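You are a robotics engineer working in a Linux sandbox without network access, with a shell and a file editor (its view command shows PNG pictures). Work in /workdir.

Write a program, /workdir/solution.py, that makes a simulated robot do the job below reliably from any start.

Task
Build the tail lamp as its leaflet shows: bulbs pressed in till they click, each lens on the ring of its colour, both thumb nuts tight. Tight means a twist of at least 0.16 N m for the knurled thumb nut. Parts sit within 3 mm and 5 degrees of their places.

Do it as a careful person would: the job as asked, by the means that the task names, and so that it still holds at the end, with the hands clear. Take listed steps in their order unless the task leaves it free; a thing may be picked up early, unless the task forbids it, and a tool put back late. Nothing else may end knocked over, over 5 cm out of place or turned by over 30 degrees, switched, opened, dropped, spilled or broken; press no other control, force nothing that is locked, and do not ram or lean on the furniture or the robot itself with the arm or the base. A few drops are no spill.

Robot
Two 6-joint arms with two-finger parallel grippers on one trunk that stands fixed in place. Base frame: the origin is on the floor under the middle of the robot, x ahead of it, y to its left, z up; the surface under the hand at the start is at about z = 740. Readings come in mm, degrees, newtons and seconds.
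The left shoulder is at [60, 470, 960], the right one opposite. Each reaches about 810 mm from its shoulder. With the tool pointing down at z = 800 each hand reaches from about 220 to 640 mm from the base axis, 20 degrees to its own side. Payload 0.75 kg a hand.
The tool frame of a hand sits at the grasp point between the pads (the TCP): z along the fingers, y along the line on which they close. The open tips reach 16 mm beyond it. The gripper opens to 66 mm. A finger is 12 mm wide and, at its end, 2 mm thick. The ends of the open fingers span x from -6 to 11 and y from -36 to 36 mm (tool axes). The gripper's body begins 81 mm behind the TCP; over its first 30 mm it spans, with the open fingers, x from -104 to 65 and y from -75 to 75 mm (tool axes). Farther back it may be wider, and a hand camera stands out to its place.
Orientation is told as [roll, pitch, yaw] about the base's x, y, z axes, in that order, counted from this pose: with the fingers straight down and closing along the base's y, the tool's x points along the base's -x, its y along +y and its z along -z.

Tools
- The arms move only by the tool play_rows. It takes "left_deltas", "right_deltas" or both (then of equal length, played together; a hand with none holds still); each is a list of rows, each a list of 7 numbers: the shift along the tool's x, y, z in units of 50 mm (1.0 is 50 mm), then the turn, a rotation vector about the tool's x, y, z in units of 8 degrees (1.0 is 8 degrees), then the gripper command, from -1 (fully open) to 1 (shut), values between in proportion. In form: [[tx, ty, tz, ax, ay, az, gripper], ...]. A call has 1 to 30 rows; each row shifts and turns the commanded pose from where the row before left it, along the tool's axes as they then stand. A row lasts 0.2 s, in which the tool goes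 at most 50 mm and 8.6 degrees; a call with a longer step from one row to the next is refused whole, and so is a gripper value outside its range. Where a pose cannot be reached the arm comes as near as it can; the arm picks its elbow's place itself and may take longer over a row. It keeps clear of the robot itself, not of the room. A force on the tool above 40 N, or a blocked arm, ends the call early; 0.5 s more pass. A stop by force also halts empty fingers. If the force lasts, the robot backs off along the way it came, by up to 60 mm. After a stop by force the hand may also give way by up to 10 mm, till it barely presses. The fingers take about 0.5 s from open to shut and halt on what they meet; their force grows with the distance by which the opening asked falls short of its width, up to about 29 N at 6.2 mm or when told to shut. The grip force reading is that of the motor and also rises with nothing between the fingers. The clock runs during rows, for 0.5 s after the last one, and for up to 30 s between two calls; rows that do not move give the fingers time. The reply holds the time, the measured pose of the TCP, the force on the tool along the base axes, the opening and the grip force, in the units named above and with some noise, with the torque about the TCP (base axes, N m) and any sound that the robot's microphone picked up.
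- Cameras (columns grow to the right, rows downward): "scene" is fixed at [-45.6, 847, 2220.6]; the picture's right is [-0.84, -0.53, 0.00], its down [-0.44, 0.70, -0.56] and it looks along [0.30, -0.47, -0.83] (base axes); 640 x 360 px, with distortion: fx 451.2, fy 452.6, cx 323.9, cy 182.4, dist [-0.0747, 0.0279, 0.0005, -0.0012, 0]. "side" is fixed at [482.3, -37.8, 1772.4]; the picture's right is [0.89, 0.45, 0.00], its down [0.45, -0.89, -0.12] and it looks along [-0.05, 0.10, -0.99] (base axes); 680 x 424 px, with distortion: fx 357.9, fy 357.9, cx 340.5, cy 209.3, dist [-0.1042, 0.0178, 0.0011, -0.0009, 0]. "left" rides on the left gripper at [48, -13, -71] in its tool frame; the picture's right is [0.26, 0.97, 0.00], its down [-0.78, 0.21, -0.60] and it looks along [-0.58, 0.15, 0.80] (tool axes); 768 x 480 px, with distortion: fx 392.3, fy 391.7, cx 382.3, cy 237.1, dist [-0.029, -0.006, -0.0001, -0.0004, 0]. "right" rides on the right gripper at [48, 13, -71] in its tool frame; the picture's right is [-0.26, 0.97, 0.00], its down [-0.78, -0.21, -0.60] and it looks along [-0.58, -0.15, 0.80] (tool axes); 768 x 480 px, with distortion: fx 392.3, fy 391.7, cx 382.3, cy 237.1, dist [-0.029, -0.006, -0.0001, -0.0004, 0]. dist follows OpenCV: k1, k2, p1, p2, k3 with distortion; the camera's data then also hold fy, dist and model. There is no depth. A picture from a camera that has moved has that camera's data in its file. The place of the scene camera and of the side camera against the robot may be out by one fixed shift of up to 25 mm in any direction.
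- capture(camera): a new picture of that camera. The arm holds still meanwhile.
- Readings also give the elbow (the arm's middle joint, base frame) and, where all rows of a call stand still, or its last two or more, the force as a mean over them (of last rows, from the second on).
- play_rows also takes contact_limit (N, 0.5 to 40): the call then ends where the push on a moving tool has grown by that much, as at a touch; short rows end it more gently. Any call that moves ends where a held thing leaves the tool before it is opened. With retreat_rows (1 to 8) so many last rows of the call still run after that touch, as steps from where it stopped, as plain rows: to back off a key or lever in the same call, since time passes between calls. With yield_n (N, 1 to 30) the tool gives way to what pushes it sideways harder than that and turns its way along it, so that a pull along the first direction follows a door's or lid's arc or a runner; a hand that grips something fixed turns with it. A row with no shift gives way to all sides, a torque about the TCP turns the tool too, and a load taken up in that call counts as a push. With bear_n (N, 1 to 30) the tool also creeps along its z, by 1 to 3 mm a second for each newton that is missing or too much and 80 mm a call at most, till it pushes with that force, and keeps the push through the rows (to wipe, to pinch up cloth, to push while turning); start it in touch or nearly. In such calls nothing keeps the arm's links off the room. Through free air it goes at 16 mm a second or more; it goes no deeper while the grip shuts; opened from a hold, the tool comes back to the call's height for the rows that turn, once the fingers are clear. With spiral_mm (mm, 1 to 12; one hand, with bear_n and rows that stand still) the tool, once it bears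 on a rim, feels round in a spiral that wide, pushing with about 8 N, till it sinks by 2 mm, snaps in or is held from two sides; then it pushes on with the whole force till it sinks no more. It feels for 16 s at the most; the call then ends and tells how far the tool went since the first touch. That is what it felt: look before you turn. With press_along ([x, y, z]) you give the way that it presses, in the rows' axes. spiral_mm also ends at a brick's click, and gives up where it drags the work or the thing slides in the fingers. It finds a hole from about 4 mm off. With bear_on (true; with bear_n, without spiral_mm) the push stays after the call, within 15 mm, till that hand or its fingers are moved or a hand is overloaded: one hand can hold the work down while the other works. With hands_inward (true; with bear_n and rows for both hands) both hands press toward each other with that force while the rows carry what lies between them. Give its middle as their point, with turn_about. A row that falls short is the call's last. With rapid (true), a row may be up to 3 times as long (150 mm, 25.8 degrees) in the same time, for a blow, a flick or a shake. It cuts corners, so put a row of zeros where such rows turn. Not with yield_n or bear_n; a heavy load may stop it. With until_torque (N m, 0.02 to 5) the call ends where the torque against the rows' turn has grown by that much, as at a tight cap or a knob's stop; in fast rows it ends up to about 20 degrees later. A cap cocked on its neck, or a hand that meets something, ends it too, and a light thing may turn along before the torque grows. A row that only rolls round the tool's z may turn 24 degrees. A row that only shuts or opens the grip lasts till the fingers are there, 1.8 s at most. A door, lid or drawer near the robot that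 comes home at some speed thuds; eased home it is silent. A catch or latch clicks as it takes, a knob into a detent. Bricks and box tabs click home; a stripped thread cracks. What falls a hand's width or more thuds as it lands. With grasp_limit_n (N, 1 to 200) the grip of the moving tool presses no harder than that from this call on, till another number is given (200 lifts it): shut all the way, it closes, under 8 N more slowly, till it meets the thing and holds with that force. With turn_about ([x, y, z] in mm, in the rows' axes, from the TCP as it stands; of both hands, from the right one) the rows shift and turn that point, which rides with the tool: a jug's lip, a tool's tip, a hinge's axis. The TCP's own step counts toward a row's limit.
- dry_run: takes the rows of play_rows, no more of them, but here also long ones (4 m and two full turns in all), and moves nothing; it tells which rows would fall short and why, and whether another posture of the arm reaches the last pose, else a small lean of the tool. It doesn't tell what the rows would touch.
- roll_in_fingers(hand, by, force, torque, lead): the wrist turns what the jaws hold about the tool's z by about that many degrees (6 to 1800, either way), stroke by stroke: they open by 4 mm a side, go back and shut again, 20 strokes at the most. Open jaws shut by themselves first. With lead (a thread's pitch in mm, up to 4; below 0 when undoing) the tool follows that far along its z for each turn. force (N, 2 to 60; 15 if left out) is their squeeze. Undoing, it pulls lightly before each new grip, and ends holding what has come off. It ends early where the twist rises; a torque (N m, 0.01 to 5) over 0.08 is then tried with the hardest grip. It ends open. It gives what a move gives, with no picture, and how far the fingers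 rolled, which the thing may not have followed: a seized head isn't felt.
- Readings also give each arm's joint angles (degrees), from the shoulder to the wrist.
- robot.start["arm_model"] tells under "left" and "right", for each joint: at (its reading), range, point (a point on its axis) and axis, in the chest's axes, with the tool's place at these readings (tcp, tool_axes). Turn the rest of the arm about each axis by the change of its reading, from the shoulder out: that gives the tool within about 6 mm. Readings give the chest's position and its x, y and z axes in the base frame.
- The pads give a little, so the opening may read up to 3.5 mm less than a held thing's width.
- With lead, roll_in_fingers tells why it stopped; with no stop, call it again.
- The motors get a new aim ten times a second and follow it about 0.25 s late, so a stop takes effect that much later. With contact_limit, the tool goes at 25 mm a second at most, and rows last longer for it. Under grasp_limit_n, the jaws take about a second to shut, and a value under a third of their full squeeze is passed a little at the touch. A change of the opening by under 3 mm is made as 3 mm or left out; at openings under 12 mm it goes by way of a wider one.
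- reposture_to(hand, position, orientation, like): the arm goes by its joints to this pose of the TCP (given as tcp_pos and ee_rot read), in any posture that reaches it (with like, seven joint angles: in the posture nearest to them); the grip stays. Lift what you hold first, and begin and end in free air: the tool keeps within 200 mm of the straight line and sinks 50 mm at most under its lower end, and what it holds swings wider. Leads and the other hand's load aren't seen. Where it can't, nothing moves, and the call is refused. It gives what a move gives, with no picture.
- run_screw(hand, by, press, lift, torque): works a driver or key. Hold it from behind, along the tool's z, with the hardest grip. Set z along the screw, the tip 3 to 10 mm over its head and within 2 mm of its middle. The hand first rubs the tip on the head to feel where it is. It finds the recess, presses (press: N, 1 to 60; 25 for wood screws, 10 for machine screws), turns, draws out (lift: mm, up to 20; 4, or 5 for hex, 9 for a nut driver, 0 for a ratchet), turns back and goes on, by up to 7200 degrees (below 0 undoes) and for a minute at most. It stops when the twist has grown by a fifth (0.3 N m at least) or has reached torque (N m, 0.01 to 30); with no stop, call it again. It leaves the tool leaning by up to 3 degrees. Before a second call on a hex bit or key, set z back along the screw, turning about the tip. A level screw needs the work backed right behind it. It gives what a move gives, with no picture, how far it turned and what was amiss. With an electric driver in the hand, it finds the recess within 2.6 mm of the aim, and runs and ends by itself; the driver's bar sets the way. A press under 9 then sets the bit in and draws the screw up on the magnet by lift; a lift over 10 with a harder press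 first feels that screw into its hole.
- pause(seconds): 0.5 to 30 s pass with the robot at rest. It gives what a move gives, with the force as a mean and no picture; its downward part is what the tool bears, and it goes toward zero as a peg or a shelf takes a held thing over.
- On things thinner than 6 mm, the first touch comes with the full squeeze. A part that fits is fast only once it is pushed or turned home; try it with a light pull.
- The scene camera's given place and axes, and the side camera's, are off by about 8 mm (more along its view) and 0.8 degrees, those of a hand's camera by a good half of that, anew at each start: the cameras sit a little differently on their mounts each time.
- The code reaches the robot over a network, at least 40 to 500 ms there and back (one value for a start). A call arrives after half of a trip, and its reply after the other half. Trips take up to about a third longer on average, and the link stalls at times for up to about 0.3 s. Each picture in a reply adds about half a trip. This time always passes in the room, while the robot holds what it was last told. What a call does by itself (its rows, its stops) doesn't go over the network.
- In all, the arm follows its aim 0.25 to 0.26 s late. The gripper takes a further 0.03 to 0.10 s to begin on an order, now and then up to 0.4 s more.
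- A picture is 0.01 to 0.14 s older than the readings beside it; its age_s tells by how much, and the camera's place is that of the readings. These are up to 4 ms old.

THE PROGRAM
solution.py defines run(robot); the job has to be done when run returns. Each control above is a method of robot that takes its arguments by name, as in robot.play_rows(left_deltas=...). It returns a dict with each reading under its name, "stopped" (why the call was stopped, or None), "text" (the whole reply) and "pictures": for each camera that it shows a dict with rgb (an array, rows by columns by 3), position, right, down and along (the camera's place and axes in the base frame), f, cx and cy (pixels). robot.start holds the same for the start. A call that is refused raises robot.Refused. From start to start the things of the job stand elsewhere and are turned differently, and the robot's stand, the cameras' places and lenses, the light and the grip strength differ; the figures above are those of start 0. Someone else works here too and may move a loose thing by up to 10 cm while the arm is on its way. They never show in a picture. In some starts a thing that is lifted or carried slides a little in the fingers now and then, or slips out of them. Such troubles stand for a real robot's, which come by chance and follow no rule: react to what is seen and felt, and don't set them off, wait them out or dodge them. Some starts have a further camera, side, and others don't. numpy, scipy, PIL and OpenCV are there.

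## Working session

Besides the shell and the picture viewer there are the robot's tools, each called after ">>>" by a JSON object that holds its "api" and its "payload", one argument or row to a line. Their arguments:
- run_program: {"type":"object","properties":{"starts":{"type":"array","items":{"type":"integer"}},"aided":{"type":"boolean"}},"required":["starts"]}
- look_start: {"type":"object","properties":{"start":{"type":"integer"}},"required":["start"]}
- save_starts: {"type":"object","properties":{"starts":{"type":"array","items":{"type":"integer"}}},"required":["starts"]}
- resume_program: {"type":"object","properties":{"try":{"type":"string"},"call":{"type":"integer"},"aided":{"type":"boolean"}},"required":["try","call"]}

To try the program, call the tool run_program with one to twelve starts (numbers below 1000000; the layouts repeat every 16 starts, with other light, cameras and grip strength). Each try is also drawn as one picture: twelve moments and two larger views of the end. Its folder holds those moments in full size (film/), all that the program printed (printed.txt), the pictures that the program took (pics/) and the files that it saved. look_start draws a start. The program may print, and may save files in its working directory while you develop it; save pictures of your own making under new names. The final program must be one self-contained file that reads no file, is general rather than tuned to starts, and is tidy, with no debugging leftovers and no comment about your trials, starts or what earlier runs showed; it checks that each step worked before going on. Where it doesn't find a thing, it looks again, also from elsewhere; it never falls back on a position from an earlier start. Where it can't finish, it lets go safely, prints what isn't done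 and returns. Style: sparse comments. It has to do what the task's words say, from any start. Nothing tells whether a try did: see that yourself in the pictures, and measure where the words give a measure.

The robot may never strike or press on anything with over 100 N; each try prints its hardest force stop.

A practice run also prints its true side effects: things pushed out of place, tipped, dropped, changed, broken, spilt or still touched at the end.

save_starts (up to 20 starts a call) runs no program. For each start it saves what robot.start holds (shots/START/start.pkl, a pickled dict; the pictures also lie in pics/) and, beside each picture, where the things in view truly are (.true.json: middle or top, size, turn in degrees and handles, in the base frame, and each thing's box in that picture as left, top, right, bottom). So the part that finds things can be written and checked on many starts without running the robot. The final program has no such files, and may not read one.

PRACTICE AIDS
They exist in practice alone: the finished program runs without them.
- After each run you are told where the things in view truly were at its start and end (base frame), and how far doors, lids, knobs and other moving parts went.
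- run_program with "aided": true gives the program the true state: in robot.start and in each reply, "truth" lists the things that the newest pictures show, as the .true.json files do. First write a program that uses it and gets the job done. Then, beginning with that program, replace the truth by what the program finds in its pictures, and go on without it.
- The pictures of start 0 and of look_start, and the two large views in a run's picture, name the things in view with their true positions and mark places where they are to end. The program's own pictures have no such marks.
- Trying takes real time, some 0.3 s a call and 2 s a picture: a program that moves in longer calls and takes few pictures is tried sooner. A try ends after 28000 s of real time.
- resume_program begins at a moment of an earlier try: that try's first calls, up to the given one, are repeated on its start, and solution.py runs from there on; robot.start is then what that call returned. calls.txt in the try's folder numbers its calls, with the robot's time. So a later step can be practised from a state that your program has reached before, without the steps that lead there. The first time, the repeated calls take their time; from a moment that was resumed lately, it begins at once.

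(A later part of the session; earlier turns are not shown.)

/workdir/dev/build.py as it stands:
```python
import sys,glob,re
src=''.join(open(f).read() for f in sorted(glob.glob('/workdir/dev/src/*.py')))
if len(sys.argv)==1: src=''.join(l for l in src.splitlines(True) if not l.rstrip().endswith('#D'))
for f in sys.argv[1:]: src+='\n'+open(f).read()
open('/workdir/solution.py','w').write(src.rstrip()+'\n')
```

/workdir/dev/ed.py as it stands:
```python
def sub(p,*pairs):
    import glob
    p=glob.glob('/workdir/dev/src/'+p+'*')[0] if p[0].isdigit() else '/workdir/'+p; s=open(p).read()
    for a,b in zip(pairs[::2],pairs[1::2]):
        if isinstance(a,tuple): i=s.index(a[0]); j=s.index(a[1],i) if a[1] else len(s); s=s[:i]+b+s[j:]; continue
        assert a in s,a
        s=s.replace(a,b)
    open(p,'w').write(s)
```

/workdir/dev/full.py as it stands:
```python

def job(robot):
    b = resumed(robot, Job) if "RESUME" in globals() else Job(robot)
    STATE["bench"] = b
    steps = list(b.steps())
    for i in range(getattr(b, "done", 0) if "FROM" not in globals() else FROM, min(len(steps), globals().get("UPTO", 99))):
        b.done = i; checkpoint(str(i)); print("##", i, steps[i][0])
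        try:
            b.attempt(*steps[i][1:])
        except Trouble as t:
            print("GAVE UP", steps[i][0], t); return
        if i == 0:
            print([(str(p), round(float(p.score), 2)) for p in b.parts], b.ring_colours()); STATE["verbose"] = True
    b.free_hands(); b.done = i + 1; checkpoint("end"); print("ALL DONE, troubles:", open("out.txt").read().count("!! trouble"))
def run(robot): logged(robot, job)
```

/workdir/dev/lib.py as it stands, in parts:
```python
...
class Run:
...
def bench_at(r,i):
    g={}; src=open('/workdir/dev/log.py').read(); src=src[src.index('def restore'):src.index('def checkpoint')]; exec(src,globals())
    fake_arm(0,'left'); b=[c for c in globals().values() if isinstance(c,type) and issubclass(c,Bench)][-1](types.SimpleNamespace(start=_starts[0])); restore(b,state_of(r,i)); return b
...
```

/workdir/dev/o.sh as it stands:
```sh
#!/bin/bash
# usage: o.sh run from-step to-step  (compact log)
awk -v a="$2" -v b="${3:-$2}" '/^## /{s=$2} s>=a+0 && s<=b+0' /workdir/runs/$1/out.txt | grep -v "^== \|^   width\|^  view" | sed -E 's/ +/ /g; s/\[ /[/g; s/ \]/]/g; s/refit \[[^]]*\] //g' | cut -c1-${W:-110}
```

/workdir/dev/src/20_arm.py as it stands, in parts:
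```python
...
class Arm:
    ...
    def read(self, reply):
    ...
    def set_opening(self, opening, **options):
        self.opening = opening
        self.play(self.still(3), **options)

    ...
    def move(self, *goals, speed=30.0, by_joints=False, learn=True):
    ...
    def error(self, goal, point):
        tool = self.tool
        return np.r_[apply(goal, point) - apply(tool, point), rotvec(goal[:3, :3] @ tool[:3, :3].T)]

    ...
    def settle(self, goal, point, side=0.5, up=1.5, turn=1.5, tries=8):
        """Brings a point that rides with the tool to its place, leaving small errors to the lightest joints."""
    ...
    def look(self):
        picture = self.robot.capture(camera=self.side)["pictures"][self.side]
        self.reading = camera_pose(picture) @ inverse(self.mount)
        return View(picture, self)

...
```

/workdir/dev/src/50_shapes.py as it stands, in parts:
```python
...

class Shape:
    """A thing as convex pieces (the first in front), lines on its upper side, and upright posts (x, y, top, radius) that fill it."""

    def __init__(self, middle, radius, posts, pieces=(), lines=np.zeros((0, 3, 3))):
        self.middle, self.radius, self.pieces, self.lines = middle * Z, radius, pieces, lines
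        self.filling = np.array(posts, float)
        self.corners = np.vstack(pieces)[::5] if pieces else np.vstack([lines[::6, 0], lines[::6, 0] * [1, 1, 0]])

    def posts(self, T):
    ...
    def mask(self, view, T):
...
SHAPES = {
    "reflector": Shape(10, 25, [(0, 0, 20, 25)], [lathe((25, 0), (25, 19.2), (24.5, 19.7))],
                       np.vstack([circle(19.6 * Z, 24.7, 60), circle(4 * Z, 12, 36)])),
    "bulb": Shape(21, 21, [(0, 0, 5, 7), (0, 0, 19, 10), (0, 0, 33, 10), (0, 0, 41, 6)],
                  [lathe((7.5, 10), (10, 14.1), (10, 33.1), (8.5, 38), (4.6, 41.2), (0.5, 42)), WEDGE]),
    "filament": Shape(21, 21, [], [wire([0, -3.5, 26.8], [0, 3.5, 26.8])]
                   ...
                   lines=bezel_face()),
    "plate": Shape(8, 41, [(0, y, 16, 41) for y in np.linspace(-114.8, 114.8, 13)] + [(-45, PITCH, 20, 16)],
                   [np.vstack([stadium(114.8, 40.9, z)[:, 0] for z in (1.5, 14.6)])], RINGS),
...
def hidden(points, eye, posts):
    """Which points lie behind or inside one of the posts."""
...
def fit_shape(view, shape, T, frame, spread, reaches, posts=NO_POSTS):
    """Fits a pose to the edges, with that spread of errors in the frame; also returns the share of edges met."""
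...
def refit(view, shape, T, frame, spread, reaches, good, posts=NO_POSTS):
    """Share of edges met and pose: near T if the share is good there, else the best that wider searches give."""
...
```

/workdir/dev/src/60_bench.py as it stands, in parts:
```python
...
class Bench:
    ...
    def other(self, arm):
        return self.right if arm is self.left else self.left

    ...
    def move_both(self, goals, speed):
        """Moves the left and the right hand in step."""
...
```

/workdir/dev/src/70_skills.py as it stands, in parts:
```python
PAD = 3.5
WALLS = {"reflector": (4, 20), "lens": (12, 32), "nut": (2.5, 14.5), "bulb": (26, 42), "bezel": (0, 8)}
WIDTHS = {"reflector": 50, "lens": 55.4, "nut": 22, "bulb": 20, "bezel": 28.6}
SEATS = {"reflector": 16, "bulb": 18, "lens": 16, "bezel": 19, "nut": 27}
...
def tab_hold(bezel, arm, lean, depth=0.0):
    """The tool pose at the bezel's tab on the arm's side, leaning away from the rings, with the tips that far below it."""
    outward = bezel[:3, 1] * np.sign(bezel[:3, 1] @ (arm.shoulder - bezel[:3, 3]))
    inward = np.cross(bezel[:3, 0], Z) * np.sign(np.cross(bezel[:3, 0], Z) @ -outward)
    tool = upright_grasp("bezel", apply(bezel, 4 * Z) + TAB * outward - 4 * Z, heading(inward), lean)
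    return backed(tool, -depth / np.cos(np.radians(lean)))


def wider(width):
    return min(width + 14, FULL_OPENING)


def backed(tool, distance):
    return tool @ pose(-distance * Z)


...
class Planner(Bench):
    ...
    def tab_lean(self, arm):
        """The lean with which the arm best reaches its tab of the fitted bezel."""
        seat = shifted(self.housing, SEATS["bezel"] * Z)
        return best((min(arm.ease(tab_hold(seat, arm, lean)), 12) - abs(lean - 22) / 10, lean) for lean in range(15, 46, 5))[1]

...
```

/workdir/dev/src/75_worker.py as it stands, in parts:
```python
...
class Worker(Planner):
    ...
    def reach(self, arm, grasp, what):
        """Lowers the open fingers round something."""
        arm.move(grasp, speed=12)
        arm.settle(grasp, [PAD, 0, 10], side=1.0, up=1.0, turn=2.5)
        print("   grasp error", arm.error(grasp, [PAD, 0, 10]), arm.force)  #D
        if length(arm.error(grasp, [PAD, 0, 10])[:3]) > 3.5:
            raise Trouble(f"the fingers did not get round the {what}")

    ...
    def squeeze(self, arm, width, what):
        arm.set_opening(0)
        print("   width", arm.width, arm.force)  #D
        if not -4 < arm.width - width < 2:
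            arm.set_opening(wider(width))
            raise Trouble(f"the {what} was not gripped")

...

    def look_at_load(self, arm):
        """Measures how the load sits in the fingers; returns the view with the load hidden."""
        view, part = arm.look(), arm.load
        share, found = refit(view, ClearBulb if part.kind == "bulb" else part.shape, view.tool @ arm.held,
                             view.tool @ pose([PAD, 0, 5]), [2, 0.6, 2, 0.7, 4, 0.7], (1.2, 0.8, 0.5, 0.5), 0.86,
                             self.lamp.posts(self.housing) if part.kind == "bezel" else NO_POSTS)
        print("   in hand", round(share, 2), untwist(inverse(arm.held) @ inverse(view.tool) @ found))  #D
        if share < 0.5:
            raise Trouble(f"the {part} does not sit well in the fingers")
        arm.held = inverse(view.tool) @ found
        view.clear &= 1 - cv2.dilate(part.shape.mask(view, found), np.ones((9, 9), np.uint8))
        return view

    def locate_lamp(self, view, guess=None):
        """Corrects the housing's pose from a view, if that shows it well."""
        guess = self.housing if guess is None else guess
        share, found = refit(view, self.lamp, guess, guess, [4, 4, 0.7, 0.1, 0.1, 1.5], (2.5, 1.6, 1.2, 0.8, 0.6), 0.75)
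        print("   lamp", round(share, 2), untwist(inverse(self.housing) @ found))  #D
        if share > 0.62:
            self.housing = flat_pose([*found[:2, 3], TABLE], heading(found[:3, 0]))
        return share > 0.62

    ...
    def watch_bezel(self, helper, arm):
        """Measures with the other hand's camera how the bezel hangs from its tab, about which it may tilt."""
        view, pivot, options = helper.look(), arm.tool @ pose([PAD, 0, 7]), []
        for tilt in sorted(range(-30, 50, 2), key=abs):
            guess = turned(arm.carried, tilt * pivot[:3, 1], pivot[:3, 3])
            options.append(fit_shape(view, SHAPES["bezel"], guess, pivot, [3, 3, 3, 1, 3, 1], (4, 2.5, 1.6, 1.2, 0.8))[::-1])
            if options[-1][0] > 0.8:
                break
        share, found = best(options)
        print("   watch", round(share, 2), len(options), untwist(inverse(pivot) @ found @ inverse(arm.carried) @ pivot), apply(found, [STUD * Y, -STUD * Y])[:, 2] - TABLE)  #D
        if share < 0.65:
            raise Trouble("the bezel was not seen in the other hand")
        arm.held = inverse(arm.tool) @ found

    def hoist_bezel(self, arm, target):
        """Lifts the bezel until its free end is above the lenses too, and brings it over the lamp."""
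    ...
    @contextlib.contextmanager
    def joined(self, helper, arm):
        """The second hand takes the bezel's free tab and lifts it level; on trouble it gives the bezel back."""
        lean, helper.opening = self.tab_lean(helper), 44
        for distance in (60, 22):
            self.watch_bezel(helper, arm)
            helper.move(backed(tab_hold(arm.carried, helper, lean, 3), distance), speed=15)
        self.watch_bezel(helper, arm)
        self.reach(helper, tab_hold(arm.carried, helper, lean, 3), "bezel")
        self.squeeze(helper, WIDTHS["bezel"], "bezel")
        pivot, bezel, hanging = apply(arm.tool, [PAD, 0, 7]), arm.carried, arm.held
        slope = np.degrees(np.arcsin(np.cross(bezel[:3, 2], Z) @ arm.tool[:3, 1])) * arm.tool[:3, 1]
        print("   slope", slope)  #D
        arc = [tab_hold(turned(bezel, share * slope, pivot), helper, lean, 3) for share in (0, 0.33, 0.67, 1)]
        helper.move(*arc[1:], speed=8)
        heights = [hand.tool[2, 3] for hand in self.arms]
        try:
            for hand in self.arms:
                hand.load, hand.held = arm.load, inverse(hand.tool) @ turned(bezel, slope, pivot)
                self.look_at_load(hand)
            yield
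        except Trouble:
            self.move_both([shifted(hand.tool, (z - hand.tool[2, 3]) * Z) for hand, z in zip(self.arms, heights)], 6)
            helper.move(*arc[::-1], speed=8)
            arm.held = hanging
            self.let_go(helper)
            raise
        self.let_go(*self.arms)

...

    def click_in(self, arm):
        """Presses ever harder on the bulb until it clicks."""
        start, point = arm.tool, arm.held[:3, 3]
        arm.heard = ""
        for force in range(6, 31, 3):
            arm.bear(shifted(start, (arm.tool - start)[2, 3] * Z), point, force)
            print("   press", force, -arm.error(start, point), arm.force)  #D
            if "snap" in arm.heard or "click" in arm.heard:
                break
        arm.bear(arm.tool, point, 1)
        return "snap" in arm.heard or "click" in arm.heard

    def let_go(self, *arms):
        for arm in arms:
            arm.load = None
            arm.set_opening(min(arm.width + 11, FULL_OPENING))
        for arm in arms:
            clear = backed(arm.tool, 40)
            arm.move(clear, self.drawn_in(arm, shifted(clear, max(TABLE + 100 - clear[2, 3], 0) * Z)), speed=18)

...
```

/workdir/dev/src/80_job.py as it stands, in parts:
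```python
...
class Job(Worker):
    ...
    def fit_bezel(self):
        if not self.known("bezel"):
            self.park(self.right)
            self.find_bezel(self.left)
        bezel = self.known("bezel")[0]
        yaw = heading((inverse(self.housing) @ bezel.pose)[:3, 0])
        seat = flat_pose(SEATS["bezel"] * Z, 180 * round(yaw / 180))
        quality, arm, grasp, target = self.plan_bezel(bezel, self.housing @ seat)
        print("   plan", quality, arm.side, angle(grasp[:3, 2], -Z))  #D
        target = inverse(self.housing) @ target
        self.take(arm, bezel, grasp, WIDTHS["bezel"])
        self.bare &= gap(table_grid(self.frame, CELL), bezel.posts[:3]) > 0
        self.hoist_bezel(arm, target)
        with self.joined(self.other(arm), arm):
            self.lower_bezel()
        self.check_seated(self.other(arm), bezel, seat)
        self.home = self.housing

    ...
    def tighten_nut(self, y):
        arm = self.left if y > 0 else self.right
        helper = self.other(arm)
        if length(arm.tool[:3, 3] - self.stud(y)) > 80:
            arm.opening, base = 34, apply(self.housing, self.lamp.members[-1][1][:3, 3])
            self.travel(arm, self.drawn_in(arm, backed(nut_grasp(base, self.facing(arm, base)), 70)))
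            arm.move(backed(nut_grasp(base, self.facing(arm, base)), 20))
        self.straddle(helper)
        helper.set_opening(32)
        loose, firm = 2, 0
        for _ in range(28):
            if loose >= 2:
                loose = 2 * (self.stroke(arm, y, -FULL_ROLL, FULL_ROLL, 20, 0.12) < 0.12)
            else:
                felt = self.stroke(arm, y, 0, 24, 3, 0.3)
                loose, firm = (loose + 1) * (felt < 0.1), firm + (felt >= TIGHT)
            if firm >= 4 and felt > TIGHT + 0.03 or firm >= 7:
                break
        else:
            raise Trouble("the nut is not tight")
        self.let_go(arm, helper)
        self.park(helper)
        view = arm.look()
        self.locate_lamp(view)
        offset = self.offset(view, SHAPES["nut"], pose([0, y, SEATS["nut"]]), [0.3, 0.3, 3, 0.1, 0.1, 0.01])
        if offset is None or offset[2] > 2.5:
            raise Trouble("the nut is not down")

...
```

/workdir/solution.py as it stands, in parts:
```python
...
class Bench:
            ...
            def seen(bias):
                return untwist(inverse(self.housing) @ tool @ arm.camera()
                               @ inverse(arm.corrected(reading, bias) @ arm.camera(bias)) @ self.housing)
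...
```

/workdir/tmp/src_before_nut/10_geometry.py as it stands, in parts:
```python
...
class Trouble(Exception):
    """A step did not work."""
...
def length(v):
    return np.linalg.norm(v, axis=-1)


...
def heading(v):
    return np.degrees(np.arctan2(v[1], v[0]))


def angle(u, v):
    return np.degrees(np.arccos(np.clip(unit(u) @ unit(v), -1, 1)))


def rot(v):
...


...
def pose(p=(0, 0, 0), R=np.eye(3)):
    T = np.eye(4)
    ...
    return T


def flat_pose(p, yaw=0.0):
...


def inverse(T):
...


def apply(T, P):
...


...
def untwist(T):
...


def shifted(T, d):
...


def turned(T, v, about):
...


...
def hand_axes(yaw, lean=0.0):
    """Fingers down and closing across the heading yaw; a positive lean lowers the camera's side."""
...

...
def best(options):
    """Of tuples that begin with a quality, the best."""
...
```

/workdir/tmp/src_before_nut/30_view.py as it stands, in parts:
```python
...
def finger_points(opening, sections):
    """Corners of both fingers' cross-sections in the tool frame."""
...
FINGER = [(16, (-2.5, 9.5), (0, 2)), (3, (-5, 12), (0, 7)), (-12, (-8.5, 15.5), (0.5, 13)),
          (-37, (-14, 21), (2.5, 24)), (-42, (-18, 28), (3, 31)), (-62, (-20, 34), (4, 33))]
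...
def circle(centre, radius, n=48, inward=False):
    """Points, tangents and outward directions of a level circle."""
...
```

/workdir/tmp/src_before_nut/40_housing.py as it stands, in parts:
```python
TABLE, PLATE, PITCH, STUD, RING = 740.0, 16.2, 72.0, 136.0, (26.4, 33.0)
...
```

View /workdir/tmp/a.png

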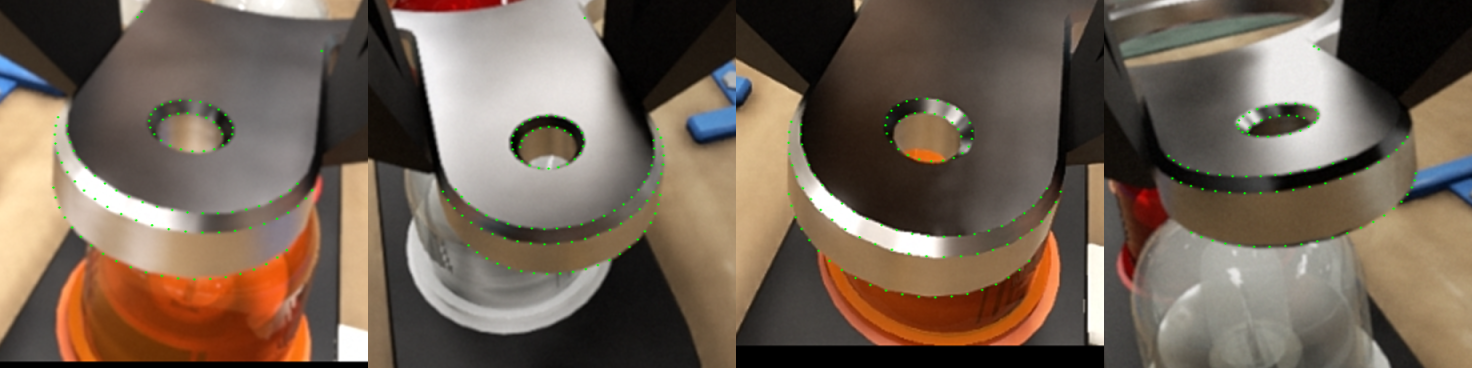

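```bash
cd /workdir && cat > tmp/e.py <<'E'
exec(open('/workdir/dev/ed.py').read())
sub('50','''class Shape:''','''def tab_edges():
    """The chamfered end of the bezel that points along y, about its hole."""
    sides = [[[side * 13.8, y, 8], side * Y, side * X] for side in (-1, 1) for y in range(-24, 0, 2)]
    return np.vstack([sides, circle(8 * Z, 13.8, 60)[1:30], circle(6.8 * Z, 15, 60)[1:30], circle(1.2 * Z, 15, 60)[5:26],
                      circle(8 * Z, 4.8, 24), circle(6.8 * Z, 3.6, 20)[11:]])


class Shape:''','''    "plate": Shape(''','''    "tab": Shape(4, 15, [], lines=tab_edges()),
    "plate": Shape(''')
sub('70','"bezel": 28.6','"bezel": 30')
sub('80','helper.set_opening(32)','helper.set_opening(33)',
'''        self.hoist_bezel(arm, target)
        with self.joined(self.other(arm), arm):''','''        level = arm.held
        self.hoist_bezel(arm, target)
        with self.joined(self.other(arm), arm, level):''')
sub('75',('    def look_at_load','    def locate_lamp'),'''    def look_at_load(self, arm):
        """Measures how the load sits in the fingers; returns the view with the load hidden."""
        view, part = arm.look(), arm.load
        shape = {"bulb": ClearBulb, "bezel": SHAPES["tab"]}.get(part.kind, part.shape)
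        end = held_tab(arm) if part.kind == "bezel" else pose()
        share, found = refit(view, shape, view.tool @ arm.held @ end, view.tool @ pose([PAD, 0, 5]),
                             [2, 0.6, 2, 0.7, 4, 0.7], (1.2, 0.8, 0.5, 0.5), 0.86)
        print("   in hand", round(share, 2), untwist(inverse(arm.held @ end) @ inverse(view.tool) @ found))  #D
        if share < 0.5:
            raise Trouble(f"the {part} does not sit well in the fingers")
        arm.held = inverse(view.tool) @ found @ inverse(end)
        view.clear &= 1 - cv2.dilate(part.shape.mask(view, arm.carried), np.ones((9, 9), np.uint8))
        return view

''',
'''        for tilt in sorted(range(-30, 50, 2), key=abs):
            guess = turned(arm.carried, tilt * pivot[:3, 1], pivot[:3, 3])
            options.append(fit_shape(view, SHAPES["bezel"], guess, pivot, [3, 3, 3, 1, 3, 1], (4, 2.5, 1.6, 1.2, 0.8))[::-1])
            if options[-1][0] > 0.8:
                break
''','''        for tilt in sorted(range(-30, 50, 2), key=abs):
            guess = turned(arm.carried, tilt * pivot[:3, 1], pivot[:3, 3])
            if angle(view.eye - guess[:3, 3], guess[:3, 2]) < 80 and best(options)[0] < 0.75:
                options.append(fit_shape(view, SHAPES["bezel"], guess, pivot, [3, 3, 3, 1, 3, 1], (4, 2.5, 1.6, 1.2, 0.8))[::-1])
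''',
('    def joined(self','    def click_in'),'''    def joined(self, helper, arm, level):
        """The second hand takes the bezel's free tab and lifts it level; on trouble it gives the bezel back."""
        lean, helper.opening = self.tab_lean(helper), 44
        for distance in (60, 22):
            self.watch_bezel(helper, arm)
            helper.move(backed(tab_hold(arm.carried, helper, lean, 3), distance), speed=15)
        self.watch_bezel(helper, arm)
        pivot, bezel, hanging = apply(arm.tool, [PAD, 0, 7]), arm.carried, arm.held
        slope = np.degrees(np.arcsin(np.cross(bezel[:3, 2], Z) @ arm.tool[:3, 1])) * arm.tool[:3, 1]
        print("   slope", slope)  #D
        arc = [tab_hold(turned(bezel, share * slope, pivot), helper, lean, 3) for share in (0, 0.33, 0.67, 1)]
        self.reach(helper, arc[0], "bezel")
        self.squeeze(helper, WIDTHS["bezel"], "bezel")
        helper.move(*arc[1:], speed=8, learn=False)
        helper.load, helper.held, arm.held = arm.load, inverse(arc[-1]) @ turned(bezel, slope, pivot), level
        heights = [hand.tool[2, 3] for hand in self.arms]
        try:
            yield
        except Trouble:
            self.move_both([shifted(hand.tool, (z - hand.tool[2, 3]) * Z) for hand, z in zip(self.arms, heights)], 6)
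            helper.move(*arc[::-1], speed=8, learn=False)
            arm.held = hanging
            self.let_go(helper)
            raise
        self.let_go(*self.arms)

    def lower_bezel(self):
        """Both hands take the bezel down over the lenses, each with its tab's hole over the stud as it sees it."""
        leans = {arm: angle(arm.tool[:3, 2], -Z) for arm in self.arms}
        lamps = {arm: self.housing for arm in self.arms}

        def hole(arm):
            return (arm.held @ held_tab(arm))[:3, 3]

        def goal(arm, offset):
            R = hand_axes(heading(arm.mirror * lamps[arm][:3, 1]), leans[arm])
            tool = pose(apply(lamps[arm], offset - arm.mirror * STUD * Y) - R @ hole(arm), R)
            return shifted(tool, max(TABLE + PLATE + 0.5 - apply(tool, finger_points(30, FINGER[:1]))[..., 2].min(), 0) * Z)

        def go(height, speed, shifts=np.zeros((2, 3)), settle=False):
            goals = [goal(arm, height * Z + shift) for arm, shift in zip(self.arms, shifts)]
            self.move_both(goals, speed)
            for arm, tool in zip(self.arms, goals) if settle else ():
                arm.settle(tool, hole(arm), side=0.8, up=2.5, turn=2, tries=3)
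            print("   both", height, *[arm.error(g, hole(arm))[:3] for arm, g in zip(self.arms, goals)], self.left.force, self.right.force)  #D
            return np.array([apply(arm.tool, hole(arm))[2] - TABLE for arm in self.arms])
        for _ in range(3):
            go(78, 8)
            for arm in self.arms:
                if not self.locate_lamp(self.look_at_load(arm)):
                    raise Trouble("the housing was not seen")
                lamps[arm] = self.housing
            go(68, 4, settle=True)
            if any(go(height, 4).max() > height + 6 for height in (58, 48, 42)):
                continue
            shifts = np.zeros((2, 3))
            for attempt in range(1, 6):
                go(38, 3, shifts, settle=True)
                stuck = go(27, 3, shifts) > 31.5
                if not stuck.any():
                    go(SEATS["bezel"], 3)
                    return
                go(40, 3, shifts)
                shifts[stuck] = 1.6 * rot(90 * attempt * Z)[0]
        raise Trouble("the bezel does not go down")

''')
E
python tmp/e.py; cat > tmp/e.py <<'E'
exec(open('/workdir/dev/ed.py').read())
sub('70','def wider(','''def held_tab(arm):
    """The pose, on the bezel, of the tab that the arm holds."""
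    return min((flat_pose(side * STUD * Y, 90 - 90 * side) for side in (-1, 1)), key=lambda T: length((arm.held @ T)[:3, 3]))


def wider(''')
E
python tmp/e.py; cat > tmp/t.py <<'E'
exec(open('/workdir/dev/lib.py').read())
for name in ('028','027'):
  r=Run(name)
  for i in (8,9,10,11):
    v=r.view(i); b=bench_at(r,2); side=v.e['side']; arm=getattr(b,side)
    if not arm.load: S=shifted(b.housing,19*Z); arm.held=inverse(tab_hold(S,arm,b.tab_lean(arm),3))@S; arm.load=b.other(arm).load
    arm.reading=v.reading; arm.look=lambda: v
    b.locate_lamp(b.look_at_load(arm))
E
python tmp/t.py; W=120 dev/o.sh 027_start38 11 15 | grep -v "grasp error\|^ nut\|spot\|in hand"
```

```text
   refit [0.91]   in hand 0.91 [ 0.22 -1.33 -1.68 -2.89  0.1  -0.02]
   refit [0.68, 0.93]   lamp 0.93 [-0.32 -1.35 -0.4   0.03 -0.06  0.97]
   refit [0.96]   in hand 0.96 [ 0.17  0.72  0.38  3.46 -0.17 -0.08]
   refit [0.67, 0.68, 0.67, 0.67]   lamp 0.68 [-1.1  -0.41  0.26 -0.    0.02  0.7 ]
   refit [0.53, 0.98]   in hand 0.98 [ 0.32 -1.39 -1.93 -3.73  0.25 -0.34]
   refit [0.89]   lamp 0.89 [-0.93 -1.63  0.14 -0.01  0.01  0.41]
   refit [0.98]   in hand 0.98 [ 0.36  1.21  1.13  4.99 -0.07 -0.1 ]
   refit [0.76]   lamp 0.76 [-0.36 -0.07  0.41 -0.01  0.01  0.51]
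   refit [1.0]   in hand 1.0 [-0.13  0.25  1.3   0.47 -0.04  0.1 ]
   refit [0.93]   lamp 0.93 [ 0.55 -0.75 -0.33  0.    0.01 -0.05]
   refit [1.0]   in hand 1.0 [ 0.05  0.4   0.61 -1.26  0.18 -0.09]
   refit [0.76]   lamp 0.76 [-0.34 -0.62  0.1   0.    0.02  0.28]
   refit [0.97]   in hand 0.97 [-0.15  0.28  1.26  0.13 -0.08  0.1 ]
   refit [0.72, 0.55, 0.7, 0.72]   lamp 0.72 [ 0.12  0.35  0.09  0.   -0.   -0.08]
   refit [0.98]   in hand 0.98 [ 0.07  0.49  0.79 -0.38  0.26 -0.1 ]
   refit [0.72, 0.71, 0.71, 0.72]   lamp 0.72 [-0.27 -0.08  0.17 -0.    0.01 -0.01]
## 11 starting the left nut
 plans [(-99.0, 0.98), (6.0, 0.91)]
 lamp 0.91 [0.74 -0.65 0.43 0.01 0.01 -0.29]
 lamp 0.89 [-0.26 0.61 0.65 -0.1 -0.04 0.22]
 lamp 0.86 [0.02 -0.06 -0.01 0. -0. 0.17]
 entry [0.44 0.02 0.01 0.08 -0.05 -0.01] [-0.4 -0.9 1.1]
 lamp 0.76 [-0.74 0.01 -0.27 -0.01 -0. -0.54]
 caught 0.5280869447909542
## 12 tightening the left nut
 lamp 0.88 [0.57 -0.08 -0.13 -0. 0.01 0.42]
 stroke 0.04 0.12 163 21.6 0.04 35.5 [2.31 0. 19.28] 32.5
 stroke 0.05 0.12 163 21.6 0.05 34.4 [2.44 -0. 19.] 31.6
 stroke 0.02 0.12 163 21.8 0.02 33.9 [2.49 -0. 18.96] 30.7
 stroke 0.04 0.12 163 21.8 0.04 31.9 [2. -0. 18.24] 29.8
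 stroke 0.01 0.12 163 22.0 0.01 32.6 [1.71 0. 19.9] 28.9
 stroke 0.05 0.12 163 21.8 0.05 31.8 [2.72 0. 19.6] 28.0
 stroke 0.12 0.12 -21 21.6 -0.14 29.9 [1.77 -0. 18.5] 27.1
 stroke 0.28 0.3 24 21.6 0.28 30.7 [1.56 -0. 18.99] 27.0
 stroke 0.17 0.3 24 21.4 0.17 29.9 [1.78 -0. 18.73] 27.0
 stroke 0.18 0.3 24 21.8 0.18 30.5 [3.43 -0. 19.03] 27.0
 stroke 0.3 0.3 9 21.7 -0.1 30.5 [2.27 0. 19.16] 27.0
 lamp 0.86 [-1.3 -0.35 0.07 0.01 0. -0.8]
 seated 0.97 [-0.2 0.03 1.1 -0. -0. 0.]
## 13 starting the right nut
 lamp 0.9 [0.04 -0.21 -0.07 0.03 -0.01 0.03]
 lamp 0.82 [-0.15 0.18 -0.02 -0.02 0. 0.03]
 lamp 0.87 [2.41 -1.69 -0.29 0.07 0. -0.62]
 plans [(4.7, 0.98)]
 lamp 0.98 [-0.09 0.26 0. 0. 0.01 0.03]
 lamp 0.77 [0.17 -0.53 0.08 0.01 0.01 -0.21]
 lamp 0.89 [0.68 0.28 -0.3 0.02 0.01 -0.48]
 entry [-0.12 -0.02 -0.16 -0.03 0.42 -0.1] [-1.9 -2.7 -0.6]
 lamp 0.91 [-0.67 0.19 0.16 -0. 0. 0.28]
 caught 0.1962679568331377
## 14 tightening the right nut
 lamp 0.89 [-0.22 0.41 0.11 0. -0.03 0.09]
 stroke 0.04 0.12 163 21.8 0.04 33.7 [1.54 -0. 17.73] 32.5
 stroke 0.04 0.12 163 22.0 0.04 34.2 [2.73 -0. 19.46] 31.6
 stroke -0.01 0.12 163 21.8 -0.01 33.5 [2.67 0. 19.45] 30.7
 stroke 0.03 0.12 163 21.6 0.03 32.2 [2.1 -0. 18.77] 29.8
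 stroke 0.01 0.12 163 21.6 0.01 32.2 [2.43 0. 19.13] 28.9
 stroke 0.12 0.12 155 21.7 -0.1 30.6 [3.41 -0. 19.04] 28.0
 stroke 0.16 0.3 24 21.6 0.16 30.0 [2.27 -0. 18.78] 27.1
 stroke 0.22 0.3 24 21.6 0.22 29.6 [3.27 -0. 18.37] 27.0
 stroke 0.23 0.3 24 22.0 0.23 31.7 [2.63 0. 20.32] 27.0
 stroke 0.26 0.3 24 21.6 0.26 30.5 [1.98 -0. 18.96] 27.0
 lamp 0.93 [0.24 -0.45 -0.06 -0.01 0.01 -0.28]
 seated 0.96 [-0.06 -0.12 0.65 0. -0. 0.]
## 15 putting the lamp back
 shift [-42.38 -13.58 0. 0. 0. -23.33] [-43.19 -16.84 0. 0. 0. -22.61]
 lamp 0.88 [-0.04 -0.55 -0.24 0.07 -0.02 -0.25]
 lamp 0.89 [0.08 1.03 -0.12 -0.03 -0.01 0.22]
 lamp 0.87 [0.49 1.11 0.23 0.04 -0.03 -0.36]
ALL DONE, troubles: 0
```

```bash
cd /workdir && cat > tmp/e.py <<'E'
exec(open('/workdir/dev/ed.py').read())
sub('75','''            for arm in self.arms:
                if not self.locate_lamp(self.look_at_load(arm)):
                    raise Trouble("the housing was not seen")
                lamps[arm] = self.housing
''','''            seen = {arm: self.housing for arm in self.arms if self.locate_lamp(self.look_at_load(arm))}
            if not seen:
                raise Trouble("the housing was not seen")
            lamps = {arm: seen.get(arm, self.housing) for arm in self.arms}
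''')
E
python tmp/e.py; python dev/build.py dev/log.py dev/full.py; python -m pyflakes solution.py 2>/dev/null | head; nproc; df -h /workdir | tail -1
```

```text
2
/dev/vda        252G  1.7G   80G   3% /
```

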